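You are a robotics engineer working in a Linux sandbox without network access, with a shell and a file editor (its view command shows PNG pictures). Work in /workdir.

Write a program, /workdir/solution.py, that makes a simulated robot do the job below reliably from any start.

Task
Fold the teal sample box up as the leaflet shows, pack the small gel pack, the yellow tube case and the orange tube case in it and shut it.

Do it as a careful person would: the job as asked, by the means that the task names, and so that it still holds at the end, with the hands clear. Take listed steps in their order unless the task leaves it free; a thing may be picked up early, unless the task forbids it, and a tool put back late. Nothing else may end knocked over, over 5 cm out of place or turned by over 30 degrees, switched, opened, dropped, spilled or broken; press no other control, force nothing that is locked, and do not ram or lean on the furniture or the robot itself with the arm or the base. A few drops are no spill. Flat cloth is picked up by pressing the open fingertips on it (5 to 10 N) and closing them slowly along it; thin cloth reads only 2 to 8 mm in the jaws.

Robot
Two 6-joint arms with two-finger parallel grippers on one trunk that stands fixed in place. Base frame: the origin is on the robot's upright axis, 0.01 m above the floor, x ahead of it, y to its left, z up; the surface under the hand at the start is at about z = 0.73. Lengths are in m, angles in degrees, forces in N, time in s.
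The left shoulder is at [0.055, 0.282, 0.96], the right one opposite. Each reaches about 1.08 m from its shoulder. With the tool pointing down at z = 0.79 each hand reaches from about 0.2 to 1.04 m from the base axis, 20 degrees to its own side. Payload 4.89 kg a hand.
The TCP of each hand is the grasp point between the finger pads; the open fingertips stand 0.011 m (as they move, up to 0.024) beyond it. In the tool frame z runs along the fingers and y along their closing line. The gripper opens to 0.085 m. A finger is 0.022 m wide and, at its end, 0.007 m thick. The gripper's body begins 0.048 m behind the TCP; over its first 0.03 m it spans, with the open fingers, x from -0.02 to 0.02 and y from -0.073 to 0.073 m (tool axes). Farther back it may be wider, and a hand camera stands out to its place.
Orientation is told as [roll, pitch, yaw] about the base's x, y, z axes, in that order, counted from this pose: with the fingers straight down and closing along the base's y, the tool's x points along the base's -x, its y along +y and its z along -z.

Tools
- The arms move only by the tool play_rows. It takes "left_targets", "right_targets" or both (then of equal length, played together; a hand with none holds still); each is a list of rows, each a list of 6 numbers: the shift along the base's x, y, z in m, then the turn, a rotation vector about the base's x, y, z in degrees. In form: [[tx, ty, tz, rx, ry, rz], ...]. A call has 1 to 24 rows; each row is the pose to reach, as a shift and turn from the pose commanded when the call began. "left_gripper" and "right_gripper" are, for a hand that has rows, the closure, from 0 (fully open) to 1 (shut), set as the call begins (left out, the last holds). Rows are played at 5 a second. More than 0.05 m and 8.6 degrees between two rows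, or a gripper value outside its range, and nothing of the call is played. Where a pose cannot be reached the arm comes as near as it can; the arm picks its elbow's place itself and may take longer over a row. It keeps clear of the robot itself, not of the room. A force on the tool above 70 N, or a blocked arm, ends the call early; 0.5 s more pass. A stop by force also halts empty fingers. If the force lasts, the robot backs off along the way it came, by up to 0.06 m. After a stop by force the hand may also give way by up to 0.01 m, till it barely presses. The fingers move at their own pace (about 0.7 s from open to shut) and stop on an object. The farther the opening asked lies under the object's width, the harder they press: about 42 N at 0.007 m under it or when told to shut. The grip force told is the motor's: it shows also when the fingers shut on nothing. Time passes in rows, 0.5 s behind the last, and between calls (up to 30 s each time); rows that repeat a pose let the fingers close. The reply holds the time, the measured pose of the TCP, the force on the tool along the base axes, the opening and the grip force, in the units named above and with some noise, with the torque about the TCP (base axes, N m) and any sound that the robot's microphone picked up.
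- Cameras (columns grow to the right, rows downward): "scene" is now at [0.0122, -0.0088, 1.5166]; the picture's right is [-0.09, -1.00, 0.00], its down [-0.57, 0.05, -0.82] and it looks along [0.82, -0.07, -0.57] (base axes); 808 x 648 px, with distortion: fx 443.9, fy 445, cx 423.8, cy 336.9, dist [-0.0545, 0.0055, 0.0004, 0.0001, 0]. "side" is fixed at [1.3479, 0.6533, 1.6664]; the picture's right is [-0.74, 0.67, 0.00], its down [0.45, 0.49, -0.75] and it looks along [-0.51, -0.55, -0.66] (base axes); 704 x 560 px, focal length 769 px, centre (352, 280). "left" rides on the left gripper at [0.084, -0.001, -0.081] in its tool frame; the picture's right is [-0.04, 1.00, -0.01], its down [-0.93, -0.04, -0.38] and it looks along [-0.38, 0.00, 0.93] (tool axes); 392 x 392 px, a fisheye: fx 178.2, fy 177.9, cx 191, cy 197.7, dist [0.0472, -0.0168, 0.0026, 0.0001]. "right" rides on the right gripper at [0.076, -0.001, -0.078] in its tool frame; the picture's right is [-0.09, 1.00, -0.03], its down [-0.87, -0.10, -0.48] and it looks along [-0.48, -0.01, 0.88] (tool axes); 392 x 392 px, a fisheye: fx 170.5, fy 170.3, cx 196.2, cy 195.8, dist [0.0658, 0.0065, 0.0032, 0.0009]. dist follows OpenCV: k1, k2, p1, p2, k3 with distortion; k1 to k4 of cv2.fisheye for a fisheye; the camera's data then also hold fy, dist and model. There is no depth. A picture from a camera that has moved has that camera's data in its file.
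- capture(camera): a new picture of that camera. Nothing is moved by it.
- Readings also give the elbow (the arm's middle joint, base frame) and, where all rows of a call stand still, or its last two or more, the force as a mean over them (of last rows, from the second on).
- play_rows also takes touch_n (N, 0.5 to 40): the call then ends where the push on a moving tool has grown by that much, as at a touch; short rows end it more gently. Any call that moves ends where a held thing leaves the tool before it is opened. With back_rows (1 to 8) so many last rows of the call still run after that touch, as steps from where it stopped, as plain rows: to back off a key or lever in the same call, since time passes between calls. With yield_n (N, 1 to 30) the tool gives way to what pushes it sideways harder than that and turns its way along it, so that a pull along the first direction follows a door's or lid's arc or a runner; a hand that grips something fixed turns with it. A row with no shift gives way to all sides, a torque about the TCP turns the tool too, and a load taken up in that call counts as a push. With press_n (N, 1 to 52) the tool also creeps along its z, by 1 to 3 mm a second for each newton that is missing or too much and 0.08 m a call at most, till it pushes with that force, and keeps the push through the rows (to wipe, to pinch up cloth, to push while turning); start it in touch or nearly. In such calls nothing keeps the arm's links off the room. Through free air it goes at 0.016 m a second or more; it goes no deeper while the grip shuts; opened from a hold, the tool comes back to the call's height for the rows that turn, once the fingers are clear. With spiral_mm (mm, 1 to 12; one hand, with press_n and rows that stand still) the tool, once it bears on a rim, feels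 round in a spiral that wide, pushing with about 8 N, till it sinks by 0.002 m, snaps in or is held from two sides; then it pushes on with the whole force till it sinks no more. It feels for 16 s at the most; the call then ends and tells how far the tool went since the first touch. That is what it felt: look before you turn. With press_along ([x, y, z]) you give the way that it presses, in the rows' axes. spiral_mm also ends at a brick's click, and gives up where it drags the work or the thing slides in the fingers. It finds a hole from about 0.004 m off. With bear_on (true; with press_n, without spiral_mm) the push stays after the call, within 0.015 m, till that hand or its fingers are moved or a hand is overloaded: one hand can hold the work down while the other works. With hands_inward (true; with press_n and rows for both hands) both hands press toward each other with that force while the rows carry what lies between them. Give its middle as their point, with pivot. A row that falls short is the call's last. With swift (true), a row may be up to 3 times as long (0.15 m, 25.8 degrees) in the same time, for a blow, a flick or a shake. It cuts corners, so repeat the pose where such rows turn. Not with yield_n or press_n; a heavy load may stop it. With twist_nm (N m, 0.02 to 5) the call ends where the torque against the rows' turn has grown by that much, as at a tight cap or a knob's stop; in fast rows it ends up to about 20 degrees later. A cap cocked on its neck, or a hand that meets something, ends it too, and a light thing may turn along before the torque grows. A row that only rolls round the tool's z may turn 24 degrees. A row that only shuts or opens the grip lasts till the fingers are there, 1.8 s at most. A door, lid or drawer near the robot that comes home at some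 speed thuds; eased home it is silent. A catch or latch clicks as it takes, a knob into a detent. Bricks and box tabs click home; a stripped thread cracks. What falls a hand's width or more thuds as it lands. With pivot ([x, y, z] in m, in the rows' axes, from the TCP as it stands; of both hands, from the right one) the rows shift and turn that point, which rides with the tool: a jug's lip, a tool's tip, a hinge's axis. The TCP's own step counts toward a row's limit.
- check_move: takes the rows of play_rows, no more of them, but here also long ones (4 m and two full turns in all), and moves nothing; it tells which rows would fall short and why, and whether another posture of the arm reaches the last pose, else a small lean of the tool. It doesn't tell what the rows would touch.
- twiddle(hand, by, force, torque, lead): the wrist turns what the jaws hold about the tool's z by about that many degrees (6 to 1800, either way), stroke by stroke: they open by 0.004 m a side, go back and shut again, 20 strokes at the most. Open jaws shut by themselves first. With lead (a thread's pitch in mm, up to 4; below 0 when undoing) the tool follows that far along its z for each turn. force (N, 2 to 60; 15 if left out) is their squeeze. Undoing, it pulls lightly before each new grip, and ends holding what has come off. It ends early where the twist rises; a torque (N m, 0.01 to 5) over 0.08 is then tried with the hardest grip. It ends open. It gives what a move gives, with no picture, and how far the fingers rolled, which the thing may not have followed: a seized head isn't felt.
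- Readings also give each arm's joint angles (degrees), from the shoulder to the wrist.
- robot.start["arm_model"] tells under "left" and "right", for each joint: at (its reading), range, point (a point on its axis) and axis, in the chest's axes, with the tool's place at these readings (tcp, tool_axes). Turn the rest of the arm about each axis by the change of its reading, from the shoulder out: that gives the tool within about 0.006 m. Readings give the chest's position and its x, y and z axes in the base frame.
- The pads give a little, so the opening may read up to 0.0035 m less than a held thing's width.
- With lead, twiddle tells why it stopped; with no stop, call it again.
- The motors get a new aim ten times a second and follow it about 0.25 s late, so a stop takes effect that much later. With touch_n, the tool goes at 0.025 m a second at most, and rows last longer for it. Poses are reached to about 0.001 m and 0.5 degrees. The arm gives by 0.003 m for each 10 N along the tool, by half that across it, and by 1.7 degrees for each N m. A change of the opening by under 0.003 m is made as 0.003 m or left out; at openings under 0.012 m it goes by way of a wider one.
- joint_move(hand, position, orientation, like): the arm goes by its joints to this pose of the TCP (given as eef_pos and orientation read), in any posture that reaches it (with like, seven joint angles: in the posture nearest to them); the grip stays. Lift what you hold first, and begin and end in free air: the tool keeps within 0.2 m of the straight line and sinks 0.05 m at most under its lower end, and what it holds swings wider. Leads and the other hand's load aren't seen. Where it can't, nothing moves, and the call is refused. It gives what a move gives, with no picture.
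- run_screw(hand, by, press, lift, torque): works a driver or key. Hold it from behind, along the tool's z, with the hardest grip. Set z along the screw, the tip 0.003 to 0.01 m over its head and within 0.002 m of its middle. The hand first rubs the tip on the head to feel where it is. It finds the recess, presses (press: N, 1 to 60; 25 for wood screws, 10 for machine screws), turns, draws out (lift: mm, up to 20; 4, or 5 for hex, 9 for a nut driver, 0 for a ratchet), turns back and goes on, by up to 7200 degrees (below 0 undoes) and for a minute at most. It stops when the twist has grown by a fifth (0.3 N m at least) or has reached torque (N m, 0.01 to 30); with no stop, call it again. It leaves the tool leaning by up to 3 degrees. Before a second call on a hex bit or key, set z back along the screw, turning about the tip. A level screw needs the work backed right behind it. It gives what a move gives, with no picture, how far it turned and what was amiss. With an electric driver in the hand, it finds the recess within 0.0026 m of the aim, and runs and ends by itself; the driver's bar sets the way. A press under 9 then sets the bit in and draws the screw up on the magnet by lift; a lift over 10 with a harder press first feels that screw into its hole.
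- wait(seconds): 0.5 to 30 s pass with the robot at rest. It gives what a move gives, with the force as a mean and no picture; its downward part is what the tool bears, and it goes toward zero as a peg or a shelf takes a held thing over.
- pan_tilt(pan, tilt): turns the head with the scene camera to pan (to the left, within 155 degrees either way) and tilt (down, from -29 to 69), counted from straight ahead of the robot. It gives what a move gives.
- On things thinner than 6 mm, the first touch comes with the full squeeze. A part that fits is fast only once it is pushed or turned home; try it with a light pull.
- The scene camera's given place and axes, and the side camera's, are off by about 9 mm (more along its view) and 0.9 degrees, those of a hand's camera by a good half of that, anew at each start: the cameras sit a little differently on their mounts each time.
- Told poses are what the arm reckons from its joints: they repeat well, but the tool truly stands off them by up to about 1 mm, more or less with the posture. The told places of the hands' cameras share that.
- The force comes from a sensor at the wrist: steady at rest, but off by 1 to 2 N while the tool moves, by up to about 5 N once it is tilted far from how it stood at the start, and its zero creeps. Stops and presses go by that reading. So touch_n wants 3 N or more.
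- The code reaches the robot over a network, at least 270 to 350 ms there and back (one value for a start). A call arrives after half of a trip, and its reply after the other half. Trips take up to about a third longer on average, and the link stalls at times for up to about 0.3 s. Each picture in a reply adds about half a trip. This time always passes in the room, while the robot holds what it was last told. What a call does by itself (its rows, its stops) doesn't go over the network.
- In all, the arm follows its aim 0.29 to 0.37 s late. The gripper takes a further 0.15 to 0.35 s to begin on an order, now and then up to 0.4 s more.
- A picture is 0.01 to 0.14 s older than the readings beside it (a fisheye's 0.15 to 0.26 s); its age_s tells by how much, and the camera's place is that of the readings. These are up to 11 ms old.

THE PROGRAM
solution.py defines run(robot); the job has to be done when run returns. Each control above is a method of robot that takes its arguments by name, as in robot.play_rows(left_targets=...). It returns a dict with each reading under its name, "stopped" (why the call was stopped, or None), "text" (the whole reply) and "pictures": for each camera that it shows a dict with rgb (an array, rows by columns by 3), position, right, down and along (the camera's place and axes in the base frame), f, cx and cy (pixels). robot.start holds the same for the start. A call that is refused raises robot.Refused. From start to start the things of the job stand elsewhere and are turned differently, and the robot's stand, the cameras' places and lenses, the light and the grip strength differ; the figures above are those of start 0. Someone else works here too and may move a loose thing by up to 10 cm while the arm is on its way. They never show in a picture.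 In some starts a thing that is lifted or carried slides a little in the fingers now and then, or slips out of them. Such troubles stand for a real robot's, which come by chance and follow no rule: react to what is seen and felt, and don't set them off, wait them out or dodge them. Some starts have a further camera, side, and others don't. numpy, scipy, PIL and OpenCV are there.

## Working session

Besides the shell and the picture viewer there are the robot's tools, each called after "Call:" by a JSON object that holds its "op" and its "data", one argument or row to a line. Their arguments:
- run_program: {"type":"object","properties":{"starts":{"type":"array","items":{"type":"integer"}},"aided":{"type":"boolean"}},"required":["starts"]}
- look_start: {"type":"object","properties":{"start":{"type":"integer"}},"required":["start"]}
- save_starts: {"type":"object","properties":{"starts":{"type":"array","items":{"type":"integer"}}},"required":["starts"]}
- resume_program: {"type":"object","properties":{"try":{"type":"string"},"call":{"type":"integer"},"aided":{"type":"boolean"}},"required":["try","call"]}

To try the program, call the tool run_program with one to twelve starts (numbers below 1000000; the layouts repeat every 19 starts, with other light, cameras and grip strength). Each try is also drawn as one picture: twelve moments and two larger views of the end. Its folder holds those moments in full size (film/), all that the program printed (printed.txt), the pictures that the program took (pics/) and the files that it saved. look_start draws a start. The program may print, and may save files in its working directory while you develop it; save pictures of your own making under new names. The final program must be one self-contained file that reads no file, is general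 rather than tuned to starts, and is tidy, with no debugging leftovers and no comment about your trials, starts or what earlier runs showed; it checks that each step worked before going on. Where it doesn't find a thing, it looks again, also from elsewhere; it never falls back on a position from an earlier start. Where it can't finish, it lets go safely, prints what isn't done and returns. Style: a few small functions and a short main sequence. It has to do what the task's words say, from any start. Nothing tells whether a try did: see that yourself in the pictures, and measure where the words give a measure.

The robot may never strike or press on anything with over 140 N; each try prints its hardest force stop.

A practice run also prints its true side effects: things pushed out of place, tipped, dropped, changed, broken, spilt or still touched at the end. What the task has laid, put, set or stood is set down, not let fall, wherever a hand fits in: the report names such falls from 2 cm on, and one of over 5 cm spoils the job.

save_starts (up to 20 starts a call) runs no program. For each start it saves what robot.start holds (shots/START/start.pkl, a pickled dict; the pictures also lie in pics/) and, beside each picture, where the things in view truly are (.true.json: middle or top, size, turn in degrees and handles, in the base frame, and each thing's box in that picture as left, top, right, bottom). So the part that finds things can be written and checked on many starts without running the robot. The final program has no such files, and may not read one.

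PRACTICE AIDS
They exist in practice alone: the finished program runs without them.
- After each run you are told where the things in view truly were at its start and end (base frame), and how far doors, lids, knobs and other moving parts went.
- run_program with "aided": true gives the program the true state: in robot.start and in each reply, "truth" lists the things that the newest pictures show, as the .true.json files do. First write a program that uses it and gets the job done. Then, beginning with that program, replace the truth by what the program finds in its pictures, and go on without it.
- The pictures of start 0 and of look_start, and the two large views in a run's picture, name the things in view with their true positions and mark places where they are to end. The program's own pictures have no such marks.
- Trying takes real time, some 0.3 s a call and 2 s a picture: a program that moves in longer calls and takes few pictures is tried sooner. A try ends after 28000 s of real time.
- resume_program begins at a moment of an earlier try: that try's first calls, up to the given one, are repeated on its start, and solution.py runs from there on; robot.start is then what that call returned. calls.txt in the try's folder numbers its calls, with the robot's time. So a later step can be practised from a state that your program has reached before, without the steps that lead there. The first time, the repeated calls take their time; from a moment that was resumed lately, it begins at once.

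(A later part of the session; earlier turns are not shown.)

Call:
{"op": "run_program", "data": {
  "starts": [200,201,202,203,204,205,206,207,208,209,210,211],
  "aided": true
}}

```text
start 200: the program ran to its end; ended at 665 s after 342 calls; force stops 0; side effects: none; picture: runs/071_start200/film.png
truly, at the start (base frame, m): teal sample box middle [0.701, 0.041, 0.746], turned -85.0 degrees; small gel pack middle [0.664, 0.206, 0.754]; teal sample box inside top [0.703, 0.042, 0.747], turned -85.0 degrees; yellow tube case middle [0.536, -0.187, 0.755], turned 157.0 degrees; orange tube case middle [0.767, -0.227, 0.755], turned -80.0 degrees; teal sample box left front ear middle [0.605, 0.148, 0.746], turned to -0.0 degrees (shut 90.0, open 0.0); teal sample box left side middle [0.691, 0.155, 0.746], turned to 0.0 degrees (shut 90.0, open 0.0); teal sample box wall top middle [0.591, 0.032, 0.746], turned to -0.0 degrees (shut 90.0, open 0.0); teal sample box inner wall middle [0.566, 0.03, 0.746], turned to 0.0 degrees (shut 90.0, open 0.0); teal sample box front wall middle [0.617, 0.034, 0.746], turned to -0.0 degrees (shut 90.0, open 0.0); teal sample box left back ear middle [0.775, 0.162, 0.746], turned to 0.0 degrees (shut 90.0, open 0.0); teal sample box back wall middle [0.785, 0.048, 0.746], turned to -0.0 degrees (shut 90.0, open 0.0); teal sample box left lid wing middle [0.858, 0.158, 0.746], turned to 0.0 degrees (shut 90.0, open 0.0); teal sample box right front ear middle [0.624, -0.08, 0.746], turned to -0.0 degrees (shut 90.0, open 0.0); teal sample box right side middle [0.711, -0.072, 0.746], turned to 0.0 degrees (shut 90.0, open 0.0); teal sample box lid middle [0.864, 0.055, 0.746], turned to -0.0 degrees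 (shut 90.0, open 0.0)
truly, at the end (base frame, m): teal sample box middle [0.636, 0.033, 0.746], turned -85.0 degrees; small gel pack middle [0.636, 0.086, 0.757]; teal sample box inside top [0.638, 0.033, 0.747], turned -85.0 degrees; yellow tube case middle [0.645, -0.024, 0.758], turned 94.0 degrees; orange tube case middle [0.641, 0.031, 0.758], turned -86.0 degrees; teal sample box left side middle [0.628, 0.124, 0.769], turned to 89.8 degrees (shut 90.0, open 0.0); teal sample box left lid wing middle [0.633, 0.118, 0.774], turned to 96.4 degrees (shut 90.0, open 0.0); teal sample box left front ear middle [0.573, 0.09, 0.769], turned to 89.6 degrees (shut 90.0, open 0.0); teal sample box left back ear middle [0.689, 0.104, 0.768], turned to 89.4 degrees (shut 90.0, open 0.0); teal sample box wall top middle [0.578, 0.028, 0.791], turned to 87.2 degrees (shut 90.0, open 0.0); teal sample box right side middle [0.644, -0.058, 0.769], turned to 90.2 degrees (shut 90.0, open 0.0); teal sample box front wall middle [0.575, 0.027, 0.769], turned to 89.3 degrees (shut 90.0, open 0.0); teal sample box lid flap middle [0.586, 0.028, 0.772], turned to 86.4 degrees (shut 90.0, open 0.0); teal sample box right lid wing middle [0.648, -0.052, 0.774], turned to 96.4 degrees (shut 90.0, open 0.0); teal sample box inner wall middle [0.582, 0.028, 0.769], turned to 91.9 degrees (shut 90.0, open 0.0); teal sample box lid middle [0.643, 0.033, 0.791], turned to 93.1 degrees (shut 90.0, open 0.0)
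truly, parts that move: teal sample box left front ear turns from 90 (shut) to 0 (open) degrees: -0 at the start, -34.1 to 128.9 on the way, 89.6 at the end; teal sample box left side turns from 90 (shut) to 0 (open) degrees: 0 at the start, 0 to 148 on the way, 89.8 at the end; teal sample box wall top turns from 90 (shut) to 0 (open) degrees: -0 at the start, -0 to 98.6 on the way, 87.2 at the end; teal sample box inner wall turns from 90 (shut) to 0 (open) degrees: 0 at the start, -1.5 to 109 on the way, 91.9 at the end; teal sample box front wall turns from 90 (shut) to 0 (open) degrees: -0 at the start, -0 to 90.6 on the way, 89.3 at the end; teal sample box left back ear turns from 90 (shut) to 0 (open) degrees: 0 at the start, -34 to 165.8 on the way, 89.4 at the end; teal sample box back wall turns from 90 (shut) to 0 (open) degrees: -0 at the start, -0.3 to 90.6 on the way, 87.2 at the end; teal sample box left lid wing turns from 90 (shut) to 0 (open) degrees: 0 at the start, 0 to 172 on the way, 96.4 at the end

start 201: the program ran to its end; ended at 643 s after 307 calls; force stops 0; side effects: none; picture: runs/071_start201/film.png
truly, at the start (base frame, m): teal sample box middle [0.657, 0.036, 0.736], turned -111.0 degrees; small gel pack middle [0.616, 0.276, 0.744]; teal sample box inside top [0.659, 0.035, 0.737], turned -111.0 degrees; yellow tube case middle [0.667, -0.175, 0.744], turned -117.0 degrees; orange tube case middle [0.824, -0.179, 0.744], turned -91.0 degrees; teal sample box right back ear middle [0.695, -0.1, 0.736], turned to 0.0 degrees (shut 90.0, open 0.0); teal sample box right side middle [0.617, -0.071, 0.736], turned to 0.0 degrees (shut 90.0, open 0.0); teal sample box right lid wing middle [0.776, -0.119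, 0.736], turned to 0.0 degrees (shut 90.0, open 0.0); teal sample box left front ear middle [0.617, 0.173, 0.736], turned to -0.0 degrees (shut 90.0, open 0.0); teal sample box left side middle [0.698, 0.143, 0.736], turned to 0.0 degrees (shut 90.0, open 0.0); teal sample box right front ear middle [0.536, -0.04, 0.736], turned to -0.0 degrees (shut 90.0, open 0.0); teal sample box wall top middle [0.554, 0.075, 0.736], turned to -0.0 degrees (shut 90.0, open 0.0); teal sample box front wall middle [0.579, 0.066, 0.736], turned to -0.0 degrees (shut 90.0, open 0.0); teal sample box inner wall middle [0.531, 0.084, 0.736], turned to 0.0 degrees (shut 90.0, open 0.0); teal sample box left back ear middle [0.776, 0.113, 0.736], turned to 0.0 degrees (shut 90.0, open 0.0); teal sample box back wall middle [0.736, 0.006, 0.736], turned to -0.0 degrees (shut 90.0, open 0.0)
truly, at the end (base frame, m): teal sample box middle [0.595, 0.063, 0.736], turned -111.0 degrees; small gel pack middle [0.619, 0.111, 0.747]; teal sample box inside top [0.597, 0.062, 0.737], turned -111.0 degrees; yellow tube case middle [0.578, 0.008, 0.747], turned -112.0 degrees; orange tube case middle [0.598, 0.058, 0.747], turned -112.0 degrees; teal sample box left front ear middle [0.563, 0.142, 0.758], turned to 89.6 degrees (shut 90.0, open 0.0); teal sample box left side middle [0.628, 0.148, 0.758], turned to 90.2 degrees (shut 90.0, open 0.0); teal sample box left lid wing middle [0.63, 0.14, 0.764], turned to 97.1 degrees (shut 90.0, open 0.0); teal sample box wall top middle [0.54, 0.084, 0.781], turned to 86.5 degrees (shut 90.0, open 0.0); teal sample box front wall middle [0.537, 0.085, 0.758], turned to 89.3 degrees (shut 90.0, open 0.0); teal sample box lid flap middle [0.548,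 0.081, 0.763], turned to 86.9 degrees (shut 90.0, open 0.0); teal sample box inner wall middle [0.544, 0.082, 0.759], turned to 92.6 degrees (shut 90.0, open 0.0); teal lab t-shirt middle [0.814, 0.513, 0.78], its own corners (two of the hem, then the upper outer ends) [[0.844, 0.615, 0.736], [0.83, 0.582, 0.736], [0.763, 0.605, 0.765], [0.777, 0.605, 0.738]], the middle of its top edge [0.799, 0.453, 0.813], 12% lying open; teal sample box lid middle [0.602, 0.06, 0.781], turned to 92.6 degrees (shut 90.0, open 0.0); teal sample box left back ear middle [0.673, 0.103, 0.758], turned to 89.4 degrees (shut 90.0, open 0.0); teal sample box right front ear middle [0.518, 0.025, 0.758], turned to 89.6 degrees (shut 90.0, open 0.0)
truly, parts that move: teal sample box right back ear turns from 90 (shut) to 0 (open) degrees: 0 at the start, -45.2 to 164.8 on the way, 89.4 at the end; teal sample box right side turns from 90 (shut) to 0 (open) degrees: 0 at the start, 0 to 150.7 on the way, 89.8 at the end; teal sample box right lid wing turns from 90 (shut) to 0 (open) degrees: 0 at the start, 0 to 172 on the way, 97.1 at the end; teal sample box left front ear turns from 90 (shut) to 0 (open) degrees: -0 at the start, -34.2 to 127.2 on the way, 89.6 at the end; teal sample box left side turns from 90 (shut) to 0 (open) degrees: 0 at the start, 0 to 148 on the way, 90.2 at the end; teal sample box right front ear turns from 90 (shut) to 0 (open) degrees: -0 at the start, -45.2 to 127.6 on the way, 89.6 at the end; teal sample box wall top turns from 90 (shut) to 0 (open) degrees: -0 at the start, -0 to 98.6 on the way, 86.5 at the end; teal sample box front wall turns from 90 (shut) to 0 (open) degrees: -0 at the start, -0 to 90.6 on the way, 89.3 at the end

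start 202: the program ran to its end; ended at 654 s after 341 calls; force stops 0; side effects: none; picture: runs/071_start202/film.png
truly, at the start (base frame, m): teal sample box middle [0.749, 0.023, 0.744], turned -99.0 degrees; small gel pack middle [0.726, 0.217, 0.752]; teal sample box inside top [0.751, 0.023, 0.745], turned -99.0 degrees; yellow tube case middle [0.674, -0.226, 0.752], turned -22.0 degrees; orange tube case middle [0.757, -0.266, 0.752], turned -101.0 degrees; teal sample box left front ear middle [0.68, 0.149, 0.744], turned to -0.0 degrees (shut 90.0, open 0.0); teal sample box inner wall middle [0.615, 0.043, 0.744], turned to 0.0 degrees (shut 90.0, open 0.0); teal sample box wall top middle [0.64, 0.039, 0.744], turned to -0.0 degrees (shut 90.0, open 0.0); teal sample box front wall middle [0.666, 0.035, 0.744], turned to -0.0 degrees (shut 90.0, open 0.0); teal sample box left side middle [0.766, 0.136, 0.744], turned to 0.0 degrees (shut 90.0, open 0.0); teal sample box right front ear middle [0.647, -0.077, 0.744], turned to -0.0 degrees (shut 90.0, open 0.0); teal sample box left back ear middle [0.849, 0.123, 0.744], turned to 0.0 degrees (shut 90.0, open 0.0); teal sample box right side middle [0.732, -0.09, 0.744], turned to 0.0 degrees (shut 90.0, open 0.0); teal sample box back wall middle [0.833, 0.01, 0.744], turned to -0.0 degrees (shut 90.0, open 0.0); teal sample box right back ear middle [0.815, -0.102, 0.744], turned to 0.0 degrees (shut 90.0, open 0.0); teal sample box left lid wing middle [0.929, 0.101, 0.744], turned to 0.0 degrees (shut 90.0, open 0.0)
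truly, at the end (base frame, m): teal sample box middle [0.685, 0.029, 0.744], turned -99.0 degrees; small gel pack middle [0.699, 0.083, 0.755]; teal sample box inside top [0.687, 0.029, 0.745], turned -99.0 degrees; yellow tube case middle [0.681, -0.028, 0.755], turned -102.0 degrees; orange tube case middle [0.757, -0.266, 0.752], turned -101.0 degrees; teal sample box left front ear middle [0.637, 0.101, 0.766], turned to 89.6 degrees (shut 90.0, open 0.0); teal sample box left side middle [0.699, 0.12, 0.767], turned to 90.2 degrees (shut 90.0, open 0.0); teal sample box wall top middle [0.627, 0.039, 0.789], turned to 82.7 degrees (shut 90.0, open 0.0); teal sample box front wall middle [0.624, 0.039, 0.767], turned to 89.4 degrees (shut 90.0, open 0.0); teal sample box right side middle [0.671, -0.061, 0.767], turned to 90.9 degrees (shut 90.0, open 0.0); teal sample box inner wall middle [0.631, 0.038, 0.768], turned to 96.3 degrees (shut 90.0, open 0.0)
truly, parts that move: teal sample box left front ear turns from 90 (shut) to 0 (open) degrees: -0 at the start, -32.2 to 127.6 on the way, 89.6 at the end; teal sample box inner wall turns from 90 (shut) to 0 (open) degrees: 0 at the start, -1 to 109.3 on the way, 96.3 at the end; teal sample box wall top turns from 90 (shut) to 0 (open) degrees: -0 at the start, -0 to 98.6 on the way, 82.7 at the end; teal sample box front wall turns from 90 (shut) to 0 (open) degrees: -0 at the start, -0 to 90.6 on the way, 89.4 at the end; teal sample box left side turns from 90 (shut) to 0 (open) degrees: 0 at the start, 0 to 147.5 on the way, 90.2 at the end; teal sample box right front ear turns from 90 (shut) to 0 (open) degrees: -0 at the start, -46.7 to 129.5 on the way, 89.6 at the end; teal sample box left back ear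 turns from 90 (shut) to 0 (open) degrees: 0 at the start, -32.2 to 166.8 on the way, 88.1 at the end; teal sample box right side turns from 90 (shut) to 0 (open) degrees: 0 at the start, 0 to 151.1 on the way, 90.9 at the end
Stopped in pack: the yellow tube case does not come to lie in the box.
Not done: packing it, shutting it.

start 203: the program ran to its end; ended at 639 s after 305 calls; force stops 0; side effects: none; picture: runs/071_start203/film.png
truly, at the start (base frame, m): teal sample box middle [0.706, 0.144, 0.75], turned -99.0 degrees; small gel pack middle [0.651, 0.366, 0.758]; teal sample box inside top [0.708, 0.144, 0.752], turned -99.0 degrees; yellow tube case middle [0.685, -0.101, 0.759], turned 80.0 degrees; orange tube case middle [0.773, -0.074, 0.759], turned -140.0 degrees; teal sample box left front ear middle [0.637, 0.27, 0.75], turned to -0.0 degrees (shut 90.0, open 0.0); teal sample box inner wall middle [0.572, 0.164, 0.75], turned to 0.0 degrees (shut 90.0, open 0.0); teal sample box wall top middle [0.597, 0.161, 0.75], turned to -0.0 degrees (shut 90.0, open 0.0); teal sample box left side middle [0.723, 0.257, 0.75], turned to 0.0 degrees (shut 90.0, open 0.0); teal sample box front wall middle [0.623, 0.157, 0.75], turned to -0.0 degrees (shut 90.0, open 0.0); teal sample box right front ear middle [0.604, 0.044, 0.75], turned to -0.0 degrees (shut 90.0, open 0.0); teal sample box right side middle [0.689, 0.031, 0.75], turned to 0.0 degrees (shut 90.0, open 0.0); teal sample box left back ear middle [0.806, 0.245, 0.75], turned to 0.0 degrees (shut 90.0, open 0.0); teal sample box right back ear middle [0.772, 0.019, 0.75], turned to 0.0 degrees (shut 90.0, open 0.0); teal sample box back wall middle [0.79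, 0.132, 0.75], turned to -0.0 degrees (shut 90.0, open 0.0)
truly, at the end (base frame, m): teal sample box middle [0.64, 0.151, 0.75], turned -98.0 degrees; small gel pack middle [0.653, 0.203, 0.761]; teal sample box inside top [0.641, 0.15, 0.752], turned -98.0 degrees; yellow tube case middle [0.636, 0.092, 0.762], turned 81.0 degrees; orange tube case middle [0.643, 0.147, 0.762], turned -98.0 degrees; teal sample box left front ear middle [0.591, 0.221, 0.773], turned to 89.6 degrees (shut 90.0, open 0.0); teal sample box left side middle [0.653, 0.241, 0.773], turned to 90.2 degrees (shut 90.0, open 0.0); teal sample box left lid wing middle [0.656, 0.234, 0.779], turned to 97.3 degrees (shut 90.0, open 0.0); teal sample box wall top middle [0.582, 0.159, 0.795], turned to 88.6 degrees (shut 90.0, open 0.0); teal sample box front wall middle [0.578, 0.159, 0.773], turned to 89.3 degrees (shut 90.0, open 0.0); teal sample box lid flap middle [0.59, 0.158, 0.778], turned to 87.1 degrees (shut 90.0, open 0.0); teal sample box inner wall middle [0.585, 0.158, 0.773], turned to 90.5 degrees (shut 90.0, open 0.0); teal sample box lid middle [0.647, 0.15, 0.796], turned to 92.3 degrees (shut 90.0, open 0.0); teal sample box left back ear middle [0.707, 0.208, 0.772], turned to 89.4 degrees (shut 90.0, open 0.0); teal sample box right front ear middle [0.573, 0.097, 0.773], turned to 89.6 degrees (shut 90.0, open 0.0); teal sample box back wall middle [0.702, 0.142, 0.773], turned to 87.2 degrees (shut 90.0, open 0.0)
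truly, parts that move: teal sample box left front ear turns from 90 (shut) to 0 (open) degrees: -0 at the start, -27.9 to 127.8 on the way, 89.6 at the end; teal sample box inner wall turns from 90 (shut) to 0 (open) degrees: 0 at the start, -1.4 to 109.1 on the way, 90.5 at the end; teal sample box wall top turns from 90 (shut) to 0 (open) degrees: -0 at the start, -0 to 98.4 on the way, 88.6 at the end; teal sample box left side turns from 90 (shut) to 0 (open) degrees: 0 at the start, 0 to 146.6 on the way, 90.2 at the end; teal sample box front wall turns from 90 (shut) to 0 (open) degrees: -0 at the start, -0 to 90.6 on the way, 89.3 at the end; teal sample box right front ear turns from 90 (shut) to 0 (open) degrees: -0 at the start, -40.4 to 127.9 on the way, 89.6 at the end; teal sample box right side turns from 90 (shut) to 0 (open) degrees: 0 at the start, 0 to 149.5 on the way, 89.9 at the end; teal sample box left back ear turns from 90 (shut) to 0 (open) degrees: 0 at the start, -27.9 to 167 on the way, 89.4 at the end

start 204: the program ran to its end; ended at 601 s after 306 calls; force stops 0; side effects: none; picture: runs/071_start204/film.png
truly, at the start (base frame, m): teal sample box middle [0.639, 0.115, 0.75], turned -94.0 degrees; small gel pack middle [0.609, 0.324, 0.757]; teal sample box inside top [0.64, 0.115, 0.751], turned -94.0 degrees; yellow tube case middle [0.737, -0.097, 0.759], turned 2.0 degrees; orange tube case middle [0.641, -0.125, 0.759], turned 129.0 degrees; teal sample box left side middle [0.647, 0.229, 0.75], turned to 0.0 degrees (shut 90.0, open 0.0); teal sample box left back ear middle [0.731, 0.222, 0.75], turned to 0.0 degrees (shut 90.0, open 0.0); teal sample box right front ear middle [0.543,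 0.008, 0.75], turned to -0.0 degrees (shut 90.0, open 0.0); teal sample box left front ear middle [0.561, 0.235, 0.75], turned to -0.0 degrees (shut 90.0, open 0.0); teal lab t-shirt middle [0.8, 0.593, 0.794], its own corners (two of the hem, then the upper outer ends) [[0.83, 0.695, 0.75], [0.816, 0.662, 0.75], [0.749, 0.685, 0.779], [0.763, 0.685, 0.752]], the middle of its top edge [0.785, 0.532, 0.827], 12% lying open; teal sample box right side middle [0.63, 0.001, 0.75], turned to 0.0 degrees (shut 90.0, open 0.0); teal sample box left lid wing middle [0.812, 0.205, 0.75], turned to 0.0 degrees (shut 90.0, open 0.0); teal sample box right back ear middle [0.713, -0.005, 0.75], turned to 0.0 degrees (shut 90.0, open 0.0); teal sample box back wall middle [0.723, 0.108, 0.75], turned to -0.0 degrees (shut 90.0, open 0.0); teal sample box front wall middle [0.555, 0.121, 0.75], turned to -0.0 degrees (shut 90.0, open 0.0); teal sample box wall top middle [0.529, 0.123, 0.75], turned to -0.0 degrees (shut 90.0, open 0.0)
truly, at the end (base frame, m): teal sample box middle [0.57, 0.119, 0.75], turned -94.0 degrees; small gel pack middle [0.58, 0.171, 0.761]; teal sample box inside top [0.572, 0.119, 0.751], turned -94.0 degrees; yellow tube case middle [0.569, 0.06, 0.762], turned -96.0 degrees; orange tube case middle [0.574, 0.114, 0.762], turned 86.0 degrees; teal sample box left side middle [0.576, 0.21, 0.773], turned to 90.4 degrees (shut 90.0, open 0.0); teal sample box left lid wing middle [0.58, 0.203, 0.778], turned to 96.5 degrees (shut 90.0, open 0.0); teal sample box left front ear middle [0.516, 0.185, 0.772], turned to 89.6 degrees (shut 90.0, open 0.0); teal sample box wall top middle [0.512, 0.122, 0.795], turned to 86.9 degrees (shut 90.0, open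 0.0); teal sample box left back ear middle [0.633, 0.181, 0.772], turned to 89.4 degrees (shut 90.0, open 0.0); teal sample box front wall middle [0.509, 0.123, 0.773], turned to 89.3 degrees (shut 90.0, open 0.0); teal sample box lid flap middle [0.52, 0.122, 0.775], turned to 86.0 degrees (shut 90.0, open 0.0); teal sample box inner wall middle [0.516, 0.122, 0.773], turned to 92.2 degrees (shut 90.0, open 0.0); teal sample box lid middle [0.577, 0.118, 0.794], turned to 93.6 degrees (shut 90.0, open 0.0); teal sample box back wall middle [0.633, 0.115, 0.773], turned to 87.3 degrees (shut 90.0, open 0.0); teal sample box right front ear middle [0.508, 0.059, 0.773], turned to 89.6 degrees (shut 90.0, open 0.0)
truly, parts that move: teal sample box left side turns from 90 (shut) to 0 (open) degrees: 0 at the start, 0 to 148.8 on the way, 90.4 at the end; teal sample box left back ear turns from 90 (shut) to 0 (open) degrees: 0 at the start, -37.2 to 167.6 on the way, 89.4 at the end; teal sample box right front ear turns from 90 (shut) to 0 (open) degrees: -0 at the start, -37 to 125.6 on the way, 89.6 at the end; teal sample box left front ear turns from 90 (shut) to 0 (open) degrees: -0 at the start, -37.3 to 127.5 on the way, 89.6 at the end; teal sample box right side turns from 90 (shut) to 0 (open) degrees: 0 at the start, 0 to 148.7 on the way, 89.7 at the end; teal sample box left lid wing turns from 90 (shut) to 0 (open) degrees: 0 at the start, 0 to 172 on the way, 96.5 at the end; teal sample box right back ear turns from 90 (shut) to 0 (open) degrees: 0 at the start, -37 to 165.5 on the way, 89.4 at the end; teal sample box back wall turns from 90 (shut) to 0 (open) degrees: -0 at the start, -0.4 to 90.6 on the way, 87.3 at the end

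start 205: the program ran to its end; ended at 614 s after 307 calls; force stops 0; side effects: none; picture: runs/071_start205/film.png
truly, at the start (base frame, m): teal sample box middle [0.592, 0.093, 0.747], turned -78.0 degrees; small gel pack middle [0.558, 0.314, 0.755]; teal sample box inside top [0.594, 0.094, 0.749], turned -78.0 degrees; yellow tube case middle [0.74, -0.156, 0.756], turned -3.0 degrees; orange tube case middle [0.627, -0.158, 0.756], turned -73.0 degrees; teal sample box left side middle [0.568, 0.205, 0.747], turned to 0.0 degrees (shut 90.0, open 0.0); teal sample box left back ear middle [0.65, 0.222, 0.747], turned to 0.0 degrees (shut 90.0, open 0.0); teal sample box left front ear middle [0.483, 0.187, 0.747], turned to -0.0 degrees (shut 90.0, open 0.0); teal sample box left lid wing middle [0.733, 0.229, 0.747], turned to 0.0 degrees (shut 90.0, open 0.0); teal sample box back wall middle [0.674, 0.111, 0.747], turned to -0.0 degrees (shut 90.0, open 0.0); teal sample box front wall middle [0.51, 0.076, 0.747], turned to -0.0 degrees (shut 90.0, open 0.0); teal sample box wall top middle [0.484, 0.071, 0.747], turned to -0.0 degrees (shut 90.0, open 0.0); teal sample box lid middle [0.752, 0.127, 0.747], turned to -0.0 degrees (shut 90.0, open 0.0); teal sample box inner wall middle [0.459, 0.065, 0.747], turned to 0.0 degrees (shut 90.0, open 0.0); teal sample box right side middle [0.616, -0.018, 0.747], turned to 0.0 degrees (shut 90.0, open 0.0); teal sample box right front ear middle [0.531, -0.036, 0.747], turned to -0.0 degrees (shut 90.0, open 0.0)
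truly, at the end (base frame, m): teal sample box middle [0.527, 0.075, 0.747], turned -78.0 degrees; small gel pack middle [0.52, 0.129, 0.758]; teal sample box inside top [0.528, 0.075, 0.749], turned -78.0 degrees; yellow tube case middle [0.543, 0.018, 0.759], turned -79.0 degrees; orange tube case middle [0.533, 0.07, 0.759], turned -78.0 degrees; teal sample box left side middle [0.508, 0.164, 0.77], turned to 89.7 degrees (shut 90.0, open 0.0); teal sample box left lid wing middle [0.513, 0.159, 0.776], turned to 96.7 degrees (shut 90.0, open 0.0); teal sample box left back ear middle [0.57, 0.151, 0.77], turned to 89.4 degrees (shut 90.0, open 0.0); teal sample box left front ear middle [0.457, 0.124, 0.77], turned to 89.6 degrees (shut 90.0, open 0.0); teal sample box lid middle [0.534, 0.076, 0.792], turned to 92.8 degrees (shut 90.0, open 0.0); teal lab t-shirt middle [0.777, 0.548, 0.792], its own corners (two of the hem, then the upper outer ends) [[0.811, 0.649, 0.747], [0.796, 0.616, 0.747], [0.73, 0.642, 0.776], [0.743, 0.641, 0.75]], the middle of its top edge [0.761, 0.488, 0.824], 12% lying open; teal sample box wall top middle [0.469, 0.062, 0.793], turned to 84.4 degrees (shut 90.0, open 0.0); teal sample box back wall middle [0.588, 0.088, 0.77], turned to 87.2 degrees (shut 90.0, open 0.0); teal sample box lid flap middle [0.478, 0.064, 0.774], turned to 86.7 degrees (shut 90.0, open 0.0); teal sample box inner wall middle [0.473, 0.063, 0.771], turned to 94.7 degrees (shut 90.0, open 0.0); teal sample box front wall middle [0.466, 0.062, 0.77], turned to 89.4 degrees (shut 90.0, open 0.0)
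truly, parts that move: teal sample box left side turns from 90 (shut) to 0 (open) degrees: 0 at the start, 0 to 151.3 on the way, 89.7 at the end; teal sample box left back ear turns from 90 (shut) to 0 (open) degrees: 0 at the start, -47.2 to 169 on the way, 89.4 at the end; teal sample box left front ear turns from 90 (shut) to 0 (open) degrees: -0 at the start, -47.3 to 129.7 on the way, 89.6 at the end; teal sample box left lid wing turns from 90 (shut) to 0 (open) degrees: 0 at the start, 0 to 172 on the way, 96.7 at the end; teal sample box back wall turns from 90 (shut) to 0 (open) degrees: -0 at the start, -0.2 to 90.6 on the way, 87.2 at the end; teal sample box front wall turns from 90 (shut) to 0 (open) degrees: -0 at the start, -0 to 90.6 on the way, 89.4 at the end; teal sample box wall top turns from 90 (shut) to 0 (open) degrees: -0 at the start, -0 to 98.1 on the way, 84.4 at the end; teal sample box lid turns from 90 (shut) to 0 (open) degrees: -0 at the start, -0 to 92.8 on the way, 92.8 at the end

start 206: the program ran to its end; ended at 636 s after 325 calls; force stops 0; side effects: none; picture: runs/071_start206/film.png
truly, at the start (base frame, m): teal sample box middle [0.651, 0.208, 0.747], turned -64.0 degrees; small gel pack middle [0.617, 0.404, 0.756]; teal sample box inside top [0.652, 0.209, 0.749], turned -64.0 degrees; yellow tube case middle [0.751, -0.049, 0.757], turned -169.0 degrees; orange tube case middle [0.577, -0.072, 0.757], turned 55.0 degrees; teal sample box left side middle [0.6, 0.31, 0.747], turned to 0.0 degrees (shut 90.0, open 0.0); teal sample box left back ear middle [0.676, 0.347, 0.747], turned to 0.0 degrees (shut 90.0, open 0.0); teal sample box left front ear middle [0.523, 0.272, 0.747],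 turned to -0.0 degrees (shut 90.0, open 0.0); teal sample box left lid wing middle [0.754, 0.374, 0.747], turned to 0.0 degrees (shut 90.0, open 0.0); teal sample box back wall middle [0.726, 0.245, 0.747], turned to -0.0 degrees (shut 90.0, open 0.0); teal sample box front wall middle [0.575, 0.171, 0.747], turned to -0.0 degrees (shut 90.0, open 0.0); teal sample box right front ear middle [0.623, 0.067, 0.747], turned to -0.0 degrees (shut 90.0, open 0.0); teal sample box wall top middle [0.552, 0.159, 0.747], turned to -0.0 degrees (shut 90.0, open 0.0); teal sample box lid middle [0.797, 0.28, 0.747], turned to -0.0 degrees (shut 90.0, open 0.0); teal sample box inner wall middle [0.529, 0.148, 0.747], turned to 0.0 degrees (shut 90.0, open 0.0); teal sample box right side middle [0.701, 0.105, 0.747], turned to 0.0 degrees (shut 90.0, open 0.0)
truly, at the end (base frame, m): teal sample box middle [0.593, 0.174, 0.747], turned -64.0 degrees; small gel pack middle [0.574, 0.224, 0.759]; teal sample box inside top [0.595, 0.175, 0.749], turned -64.0 degrees; yellow tube case middle [0.622, 0.124, 0.76], turned 116.0 degrees; orange tube case middle [0.598, 0.171, 0.76], turned -64.0 degrees; teal sample box left lid wing middle [0.56, 0.252, 0.775], turned to 96.8 degrees (shut 90.0, open 0.0); teal sample box left side middle [0.553, 0.256, 0.77], turned to 89.6 degrees (shut 90.0, open 0.0); teal sample box left back ear middle [0.617, 0.259, 0.77], turned to 89.4 degrees (shut 90.0, open 0.0); teal sample box left front ear middle [0.513, 0.205, 0.77], turned to 89.6 degrees (shut 90.0, open 0.0); teal sample box lid middle [0.6, 0.177, 0.792], turned to 93.3 degrees (shut 90.0, open 0.0); teal sample box wall top middle [0.541, 0.148, 0.793], turned to 84.5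 degrees (shut 90.0, open 0.0); teal sample box lid flap middle [0.548, 0.152, 0.773], turned to 86.2 degrees (shut 90.0, open 0.0); teal sample box inner wall middle [0.544, 0.15, 0.771], turned to 94.6 degrees (shut 90.0, open 0.0); teal sample box front wall middle [0.538, 0.147, 0.77], turned to 89.4 degrees (shut 90.0, open 0.0); teal sample box back wall middle [0.65, 0.202, 0.77], turned to 87.2 degrees (shut 90.0, open 0.0); teal sample box right front ear middle [0.569, 0.092, 0.77], turned to 89.6 degrees (shut 90.0, open 0.0)
truly, parts that move: teal sample box left side turns from 90 (shut) to 0 (open) degrees: 0 at the start, 0 to 149.8 on the way, 89.6 at the end; teal sample box left back ear turns from 90 (shut) to 0 (open) degrees: 0 at the start, -41.5 to 165.8 on the way, 89.4 at the end; teal sample box left front ear turns from 90 (shut) to 0 (open) degrees: -0 at the start, -41.5 to 129 on the way, 89.6 at the end; teal sample box left lid wing turns from 90 (shut) to 0 (open) degrees: 0 at the start, 0 to 172 on the way, 96.8 at the end; teal sample box back wall turns from 90 (shut) to 0 (open) degrees: -0 at the start, -0.2 to 90.6 on the way, 87.2 at the end; teal sample box front wall turns from 90 (shut) to 0 (open) degrees: -0 at the start, -0 to 90.6 on the way, 89.4 at the end; teal sample box right front ear turns from 90 (shut) to 0 (open) degrees: -0 at the start, -36.9 to 127.3 on the way, 89.6 at the end; teal sample box wall top turns from 90 (shut) to 0 (open) degrees: -0 at the start, -0 to 98.5 on the way, 84.5 at the end

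start 207: the program ran to its end; ended at 608 s after 306 calls; force stops 0; side effects: none; picture: runs/071_start207/film.png
truly, at the start (base frame, m): teal sample box middle [0.707, 0.027, 0.749], turned -74.0 degrees; small gel pack middle [0.628, 0.237, 0.757]; teal sample box inside top [0.709, 0.027, 0.75], turned -74.0 degrees; yellow tube case middle [0.647, -0.21, 0.758], turned -172.0 degrees; orange tube case middle [0.801, -0.181, 0.758], turned -18.0 degrees; teal sample box left side middle [0.675, 0.136, 0.749], turned to 0.0 degrees (shut 90.0, open 0.0); teal sample box left back ear middle [0.756, 0.16, 0.749], turned to 0.0 degrees (shut 90.0, open 0.0); teal sample box left front ear middle [0.592, 0.112, 0.749], turned to -0.0 degrees (shut 90.0, open 0.0); teal lab t-shirt middle [0.835, 0.47, 0.793], its own corners (two of the hem, then the upper outer ends) [[0.871, 0.569, 0.749], [0.855, 0.537, 0.749], [0.79, 0.565, 0.778], [0.804, 0.564, 0.751]], the middle of its top edge [0.816, 0.41, 0.826], 12% lying open; teal sample box left lid wing middle [0.838, 0.173, 0.749], turned to 0.0 degrees (shut 90.0, open 0.0); teal sample box right front ear middle [0.656, -0.107, 0.749], turned to -0.0 degrees (shut 90.0, open 0.0); teal sample box back wall middle [0.788, 0.051, 0.749], turned to -0.0 degrees (shut 90.0, open 0.0); teal sample box right side middle [0.739, -0.083, 0.749], turned to 0.0 degrees (shut 90.0, open 0.0); teal sample box front wall middle [0.626, 0.003, 0.749], turned to -0.0 degrees (shut 90.0, open 0.0); teal sample box wall top middle [0.602, -0.004, 0.749], turned to -0.0 degrees (shut 90.0, open 0.0); teal sample box lid middle [0.864, 0.073, 0.749], turned to -0.0 degrees (shut 90.0, open 0.0)
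truly, at the end (base frame, m): teal sample box middle [0.644, 0.005, 0.749], turned -74.0 degrees; small gel pack middle [0.633, 0.059, 0.76]; teal sample box inside top [0.645, 0.006, 0.75], turned -74.0 degrees; yellow tube case middle [0.662, -0.049, 0.761], turned 106.0 degrees; orange tube case middle [0.647, 0.003, 0.761], turned -74.0 degrees; teal sample box left side middle [0.618, 0.093, 0.772], turned to 89.8 degrees (shut 90.0, open 0.0); teal sample box left lid wing middle [0.624, 0.088, 0.778], turned to 96.8 degrees (shut 90.0, open 0.0); teal sample box right front ear middle [0.605, -0.071, 0.771], turned to 89.6 degrees (shut 90.0, open 0.0); teal lab t-shirt middle [0.835, 0.47, 0.793], its own corners (two of the hem, then the upper outer ends) [[0.871, 0.569, 0.749], [0.855, 0.537, 0.749], [0.79, 0.565, 0.778], [0.804, 0.564, 0.751]], the middle of its top edge [0.816, 0.41, 0.826], 12% lying open; teal sample box left front ear middle [0.57, 0.05, 0.772], turned to 89.6 degrees (shut 90.0, open 0.0); teal sample box right side middle [0.669, -0.083, 0.772], turned to 90.5 degrees (shut 90.0, open 0.0); teal sample box right lid wing middle [0.671, -0.075, 0.778], turned to 96.9 degrees (shut 90.0, open 0.0); teal sample box left back ear middle [0.682, 0.085, 0.772], turned to 89.4 degrees (shut 90.0, open 0.0); teal sample box wall top middle [0.587, -0.011, 0.794], turned to 86.8 degrees (shut 90.0, open 0.0)
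truly, parts that move: teal sample box left side turns from 90 (shut) to 0 (open) degrees: 0 at the start, 0 to 148.2 on the way, 89.8 at the end; teal sample box left back ear turns from 90 (shut) to 0 (open) degrees: 0 at the start, -35 to 167 on the way, 89.4 at the end; teal sample box left front ear turns from 90 (shut) to 0 (open) degrees: -0 at the start, -35 to 127.5 on the way, 89.6 at the end; teal sample box left lid wing turns from 90 (shut) to 0 (open) degrees: 0 at the start, 0 to 172 on the way, 96.8 at the end; teal sample box right front ear turns from 90 (shut) to 0 (open) degrees: -0 at the start, -37.1 to 126.7 on the way, 89.6 at the end; teal sample box back wall turns from 90 (shut) to 0 (open) degrees: -0 at the start, -0.2 to 90.6 on the way, 87.2 at the end; teal sample box right side turns from 90 (shut) to 0 (open) degrees: 0 at the start, 0 to 148.7 on the way, 90.5 at the end; teal sample box front wall turns from 90 (shut) to 0 (open) degrees: -0 at the start, -0 to 90.6 on the way, 89.3 at the end

start 208: the program ran to its end; ended at 607 s after 306 calls; force stops 0; side effects: none; picture: runs/071_start208/film.png
truly, at the start (base frame, m): teal sample box middle [0.693, 0.144, 0.739], turned -84.0 degrees; small gel pack middle [0.621, 0.329, 0.748]; teal sample box inside top [0.694, 0.144, 0.741], turned -84.0 degrees; yellow tube case middle [0.623, -0.169, 0.748], turned -8.0 degrees; orange tube case middle [0.76, -0.146, 0.748], turned 113.0 degrees; teal sample box left front ear middle [0.594, 0.247, 0.739], turned to -0.0 degrees (shut 90.0, open 0.0); teal sample box left side middle [0.68, 0.257, 0.739], turned to 0.0 degrees (shut 90.0, open 0.0); teal sample box inner wall middle [0.558, 0.128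, 0.739], turned to 0.0 degrees (shut 90.0, open 0.0); teal sample box wall top middle [0.583, 0.131, 0.739], turned to -0.0 degrees (shut 90.0, open 0.0); teal sample box front wall middle [0.609, 0.134, 0.739], turned to -0.0 degrees (shut 90.0, open 0.0); teal sample box right front ear middle [0.619, 0.021, 0.739], turned to -0.0 degrees (shut 90.0, open 0.0); teal sample box right side middle [0.705, 0.03, 0.739], turned to 0.0 degrees (shut 90.0, open 0.0); teal sample box left back ear middle [0.763, 0.266, 0.739], turned to 0.0 degrees (shut 90.0, open 0.0); teal sample box back wall middle [0.776, 0.153, 0.739], turned to -0.0 degrees (shut 90.0, open 0.0); teal sample box right back ear middle [0.789, 0.04, 0.739], turned to 0.0 degrees (shut 90.0, open 0.0); teal sample box left lid wing middle [0.846, 0.265, 0.739], turned to 0.0 degrees (shut 90.0, open 0.0)
truly, at the end (base frame, m): teal sample box middle [0.627, 0.134, 0.739], turned -84.0 degrees; small gel pack middle [0.626, 0.19, 0.751]; teal sample box inside top [0.629, 0.134, 0.741], turned -84.0 degrees; yellow tube case middle [0.638, 0.077, 0.751], turned -84.0 degrees; orange tube case middle [0.632, 0.131, 0.751], turned 95.0 degrees; teal sample box left side middle [0.618, 0.225, 0.762], turned to 90.2 degrees (shut 90.0, open 0.0); teal sample box left lid wing middle [0.623, 0.219, 0.767], turned to 96.9 degrees (shut 90.0, open 0.0); teal sample box left front ear middle [0.563, 0.19, 0.762], turned to 89.6 degrees (shut 90.0, open 0.0); teal sample box wall top middle [0.569, 0.128, 0.785], turned to 85.0 degrees (shut 90.0, open 0.0); teal sample box left back ear middle [0.679, 0.206, 0.762], turned to 89.4 degrees (shut 90.0, open 0.0); teal sample box front wall middle [0.566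, 0.128, 0.762], turned to 89.4 degrees (shut 90.0, open 0.0); teal sample box lid flap middle [0.577, 0.129, 0.765], turned to 86.3 degrees (shut 90.0, open 0.0); teal sample box inner wall middle [0.573, 0.128, 0.763], turned to 94.1 degrees (shut 90.0, open 0.0); teal sample box lid middle [0.634, 0.135, 0.784], turned to 93.3 degrees (shut 90.0, open 0.0); teal sample box back wall middle [0.689, 0.14, 0.762], turned to 87.3 degrees (shut 90.0, open 0.0); teal sample box right front ear middle [0.575, 0.065, 0.762], turned to 89.6 degrees (shut 90.0, open 0.0)
truly, parts that move: teal sample box left front ear turns from 90 (shut) to 0 (open) degrees: -0 at the start, -34.3 to 127.5 on the way, 89.6 at the end; teal sample box left side turns from 90 (shut) to 0 (open) degrees: 0 at the start, 0 to 148.1 on the way, 90.2 at the end; teal sample box inner wall turns from 90 (shut) to 0 (open) degrees: 0 at the start, -1.4 to 108.8 on the way, 94.1 at the end; teal sample box wall top turns from 90 (shut) to 0 (open) degrees: -0 at the start, -0 to 98.3 on the way, 85 at the end; teal sample box front wall turns from 90 (shut) to 0 (open) degrees: -0 at the start, -0 to 90.6 on the way, 89.4 at the end; teal sample box right front ear turns from 90 (shut) to 0 (open) degrees: -0 at the start, -28.7 to 127.1 on the way, 89.6 at the end; teal sample box right side turns from 90 (shut) to 0 (open) degrees: 0 at the start, 0 to 146.8 on the way, 89.9 at the end; teal sample box left back ear turns from 90 (shut) to 0 (open) degrees: 0 at the start, -34.2 to 166.2 on the way, 89.4 at the end

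start 209: the program ran to its end; ended at 622 s after 306 calls; force stops 0; side effects: none; picture: runs/071_start209/film.png
truly, at the start (base frame, m): teal sample box middle [0.756, 0.012, 0.732], turned -100.0 degrees; small gel pack middle [0.74, 0.238, 0.739]; teal sample box inside top [0.757, 0.012, 0.733], turned -100.0 degrees; yellow tube case middle [0.891, -0.203, 0.741], turned -7.0 degrees; orange tube case middle [0.666, -0.204, 0.741], turned -158.0 degrees; teal sample box left front ear middle [0.691, 0.14, 0.732], turned to -0.0 degrees (shut 90.0, open 0.0); teal sample box inner wall middle [0.622, 0.037, 0.732], turned to 0.0 degrees (shut 90.0, open 0.0); teal sample box wall top middle [0.647, 0.032, 0.732], turned to -0.0 degrees (shut 90.0, open 0.0); teal sample box front wall middle [0.673, 0.028, 0.732], turned to -0.0 degrees (shut 90.0, open 0.0); teal sample box left side middle [0.776, 0.125, 0.732], turned to 0.0 degrees (shut 90.0, open 0.0); teal sample box right side middle [0.735, -0.1, 0.732], turned to 0.0 degrees (shut 90.0, open 0.0); teal sample box right front ear middle [0.65, -0.084, 0.732], turned to -0.0 degrees (shut 90.0, open 0.0); teal sample box right back ear middle [0.817, -0.115, 0.732], turned to 0.0 degrees (shut 90.0, open 0.0); teal sample box left back ear middle [0.858, 0.109, 0.732], turned to 0.0 degrees (shut 90.0, open 0.0); teal sample box right lid wing middle [0.9, -0.119, 0.732], turned to 0.0 degrees (shut 90.0, open 0.0); teal sample box back wall middle [0.838, -0.003, 0.732], turned to -0.0 degrees (shut 90.0, open 0.0)
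truly, at the end (base frame, m): teal sample box middle [0.689, 0.025, 0.732], turned -101.0 degrees; small gel pack middle [0.704, 0.076, 0.742]; teal sample box inside top [0.691, 0.025, 0.733], turned -101.0 degrees; yellow tube case middle [0.684, -0.031, 0.744], turned -102.0 degrees; orange tube case middle [0.694, 0.023, 0.744], turned 78.0 degrees; teal sample box left front ear middle [0.644, 0.098, 0.754], turned to 89.6 degrees (shut 90.0, open 0.0); teal sample box left side middle [0.707, 0.115, 0.754], turned to 90.3 degrees (shut 90.0, open 0.0); teal sample box left lid wing middle [0.71, 0.108, 0.761], turned to 97.4 degrees (shut 90.0, open 0.0); teal sample box wall top middle [0.632, 0.037, 0.777], turned to 82.2 degrees (shut 90.0, open 0.0); teal sample box right side middle [0.671, -0.065, 0.754], turned to 89.8 degrees (shut 90.0, open 0.0)
truly, parts that move: teal sample box left front ear turns from 90 (shut) to 0 (open) degrees: -0 at the start, -28.7 to 126.2 on the way, 89.6 at the end; teal sample box inner wall turns from 90 (shut) to 0 (open) degrees: 0 at the start, -0.8 to 109.2 on the way, 96.8 at the end; teal sample box wall top turns from 90 (shut) to 0 (open) degrees: -0 at the start, -0 to 98.4 on the way, 82.2 at the end; teal sample box front wall turns from 90 (shut) to 0 (open) degrees: -0 at the start, -0 to 90.6 on the way, 89.4 at the end; teal sample box left side turns from 90 (shut) to 0 (open) degrees: 0 at the start, 0 to 146.8 on the way, 90.3 at the end; teal sample box right side turns from 90 (shut) to 0 (open) degrees: 0 at the start, 0 to 147.4 on the way, 89.8 at the end; teal sample box right front ear turns from 90 (shut) to 0 (open) degrees: -0 at the start, -31.3 to 127.3 on the way, 89.6 at the end; teal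 sample box right back ear turns from 90 (shut) to 0 (open) degrees: 0 at the start, -31.2 to 164.2 on the way, 89.4 at the end

start 210: the program ran to its end; ended at 595 s after 308 calls; force stops 0; side effects: none; picture: runs/071_start210/film.png
truly, at the start (base frame, m): teal sample box middle [0.701, 0.084, 0.733], turned -120.0 degrees; small gel pack middle [0.698, 0.306, 0.74]; teal sample box inside top [0.703, 0.083, 0.734], turned -120.0 degrees; yellow tube case middle [0.68, -0.154, 0.741], turned 62.0 degrees; orange tube case middle [0.83, -0.162, 0.741], turned 169.0 degrees; teal sample box left front ear middle [0.684, 0.226, 0.733], turned to -0.0 degrees (shut 90.0, open 0.0); teal sample box inner wall middle [0.584, 0.152, 0.733], turned to 0.0 degrees (shut 90.0, open 0.0); teal sample box wall top middle [0.606, 0.139, 0.733], turned to -0.0 degrees (shut 90.0, open 0.0); teal sample box front wall middle [0.629, 0.126, 0.733], turned to -0.0 degrees (shut 90.0, open 0.0); teal sample box left side middle [0.759, 0.182, 0.733], turned to 0.0 degrees (shut 90.0, open 0.0); teal sample box right back ear middle [0.716, -0.057, 0.733], turned to 0.0 degrees (shut 90.0, open 0.0); teal sample box right lid wing middle [0.792, -0.09, 0.733], turned to 0.0 degrees (shut 90.0, open 0.0); teal sample box left back ear middle [0.831, 0.14, 0.733], turned to 0.0 degrees (shut 90.0, open 0.0); teal sample box right front ear middle [0.569, 0.029, 0.733], turned to -0.0 degrees (shut 90.0, open 0.0); teal sample box right side middle [0.644, -0.015, 0.733], turned to 0.0 degrees (shut 90.0, open 0.0); teal sample box back wall middle [0.774, 0.041, 0.733], turned to -0.0 degrees (shut 90.0, open 0.0)
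truly, at the end (base frame, m): teal sample box middle [0.643, 0.12, 0.733], turned -121.0 degrees; small gel pack middle [0.674, 0.162, 0.744]; teal sample box inside top [0.644, 0.119, 0.734], turned -121.0 degrees; yellow tube case middle [0.619, 0.071, 0.744], turned 59.0 degrees; orange tube case middle [0.646, 0.118, 0.744], turned 59.0 degrees; teal sample box left front ear middle [0.626, 0.204, 0.755], turned to 89.6 degrees (shut 90.0, open 0.0); teal sample box wall top middle [0.593, 0.151, 0.778], turned to 88.5 degrees (shut 90.0, open 0.0); teal sample box front wall middle [0.59, 0.152, 0.755], turned to 89.3 degrees (shut 90.0, open 0.0); teal sample box lid flap middle [0.6, 0.146, 0.761], turned to 87.3 degrees (shut 90.0, open 0.0); teal sample box inner wall middle [0.596, 0.149, 0.756], turned to 90.6 degrees (shut 90.0, open 0.0); teal sample box left side middle [0.69, 0.198, 0.755], turned to 90.3 degrees (shut 90.0, open 0.0); teal sample box left lid wing middle [0.691, 0.191, 0.762], turned to 96.3 degrees (shut 90.0, open 0.0); teal sample box right front ear middle [0.56, 0.097, 0.755], turned to 89.6 degrees (shut 90.0, open 0.0); teal sample box lid middle [0.649, 0.116, 0.778], turned to 92.1 degrees (shut 90.0, open 0.0); teal sample box left back ear middle [0.727, 0.146, 0.755], turned to 89.4 degrees (shut 90.0, open 0.0); teal sample box right lid wing middle [0.602, 0.045, 0.762], turned to 96.1 degrees (shut 90.0, open 0.0)
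truly, parts that move: teal sample box left front ear turns from 90 (shut) to 0 (open) degrees: -0 at the start, -33.2 to 126.6 on the way, 89.6 at the end; teal sample box inner wall turns from 90 (shut) to 0 (open) degrees: 0 at the start, -1.5 to 108.7 on the way, 90.6 at the end; teal sample box wall top turns from 90 (shut) to 0 (open) degrees: -0 at the start, -0 to 98.4 on the way, 88.5 at the end; teal sample box front wall turns from 90 (shut) to 0 (open) degrees: -0 at the start, -0 to 90.6 on the way, 89.3 at the end; teal sample box left side turns from 90 (shut) to 0 (open) degrees: 0 at the start, 0 to 147.8 on the way, 90.3 at the end; teal sample box right back ear turns from 90 (shut) to 0 (open) degrees: 0 at the start, -43 to 164.8 on the way, 89.4 at the end; teal sample box right lid wing turns from 90 (shut) to 0 (open) degrees: 0 at the start, 0 to 172 on the way, 96.1 at the end; teal sample box left back ear turns from 90 (shut) to 0 (open) degrees: 0 at the start, -33.1 to 166.8 on the way, 89.4 at the end

start 211: the program ran to its end; ended at 674 s after 331 calls; force stops 0; side effects: none; picture: runs/071_start211/film.png
truly, at the start (base frame, m): teal sample box middle [0.709, 0.044, 0.739], turned -53.0 degrees; small gel pack middle [0.687, 0.228, 0.746]; teal sample box inside top [0.71, 0.045, 0.74], turned -53.0 degrees; yellow tube case middle [0.673, -0.23, 0.747], turned 22.0 degrees; orange tube case middle [0.878, -0.172, 0.747], turned -68.0 degrees; teal sample box right front ear middle [0.709, -0.099, 0.739], turned to -0.0 degrees (shut 90.0, open 0.0); teal sample box left lid wing middle [0.779, 0.227, 0.739], turned to 0.0 degrees (shut 90.0, open 0.0); teal sample box left back ear middle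 [0.707, 0.185, 0.739], turned to 0.0 degrees (shut 90.0, open 0.0); teal sample box right side middle [0.778, -0.047, 0.739], turned to 0.0 degrees (shut 90.0, open 0.0); teal sample box inner wall middle [0.601, -0.038, 0.739], turned to 0.0 degrees (shut 90.0, open 0.0); teal sample box wall top middle [0.621, -0.023, 0.739], turned to -0.0 degrees (shut 90.0, open 0.0); teal sample box front wall middle [0.642, -0.007, 0.739], turned to -0.0 degrees (shut 90.0, open 0.0); teal sample box left side middle [0.64, 0.135, 0.739], turned to 0.0 degrees (shut 90.0, open 0.0); teal lab t-shirt middle [0.879, 0.493, 0.783], its own corners (two of the hem, then the upper outer ends) [[0.91, 0.594, 0.739], [0.896, 0.561, 0.739], [0.829, 0.585, 0.768], [0.843, 0.585, 0.741]], the middle of its top edge [0.864, 0.432, 0.816], 12% lying open; teal sample box lid middle [0.839, 0.143, 0.739], turned to -0.0 degrees (shut 90.0, open 0.0); teal sample box right back ear middle [0.844, 0.004, 0.739], turned to 0.0 degrees (shut 90.0, open 0.0)
truly, at the end (base frame, m): teal sample box middle [0.655, 0.001, 0.739], turned -53.0 degrees; small gel pack middle [0.626, 0.049, 0.749]; teal sample box inside top [0.657, 0.002, 0.74], turned -53.0 degrees; yellow tube case middle [0.693, -0.042, 0.75], turned -53.0 degrees; orange tube case middle [0.661, 0.002, 0.75], turned -53.0 degrees; teal sample box left side middle [0.6, 0.074, 0.761], turned to 90.0 degrees (shut 90.0, open 0.0); teal sample box left lid wing middle [0.608, 0.072, 0.768], turned to 96.9 degrees (shut 90.0, open 0.0); teal sample box right front ear middle [0.647, -0.084, 0.761], turned to 89.6 degrees (shut 90.0, open 0.0); teal sample box left back ear middle [0.662, 0.089, 0.761], turned to 89.4 degrees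 (shut 90.0, open 0.0); teal sample box wall top middle [0.609, -0.034, 0.784], turned to 85.7 degrees (shut 90.0, open 0.0); teal sample box front wall middle [0.606, -0.036, 0.761], turned to 89.4 degrees (shut 90.0, open 0.0); teal sample box inner wall middle [0.612, -0.032, 0.762], turned to 93.4 degrees (shut 90.0, open 0.0)
truly, parts that move: teal sample box right front ear turns from 90 (shut) to 0 (open) degrees: -0 at the start, -39.8 to 125.2 on the way, 89.6 at the end; teal sample box left lid wing turns from 90 (shut) to 0 (open) degrees: 0 at the start, 0 to 172 on the way, 96.9 at the end; teal sample box left back ear turns from 90 (shut) to 0 (open) degrees: 0 at the start, -57.1 to 167.5 on the way, 89.4 at the end; teal sample box right side turns from 90 (shut) to 0 (open) degrees: 0 at the start, 0 to 149.4 on the way, 90 at the end; teal sample box inner wall turns from 90 (shut) to 0 (open) degrees: 0 at the start, -1 to 108.7 on the way, 93.4 at the end; teal sample box wall top turns from 90 (shut) to 0 (open) degrees: -0 at the start, -0 to 98.4 on the way, 85.7 at the end; teal sample box front wall turns from 90 (shut) to 0 (open) degrees: -0 at the start, -0 to 90.6 on the way, 89.4 at the end; teal sample box left side turns from 90 (shut) to 0 (open) degrees: 0 at the start, 0 to 154.1 on the way, 90 at the end
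```

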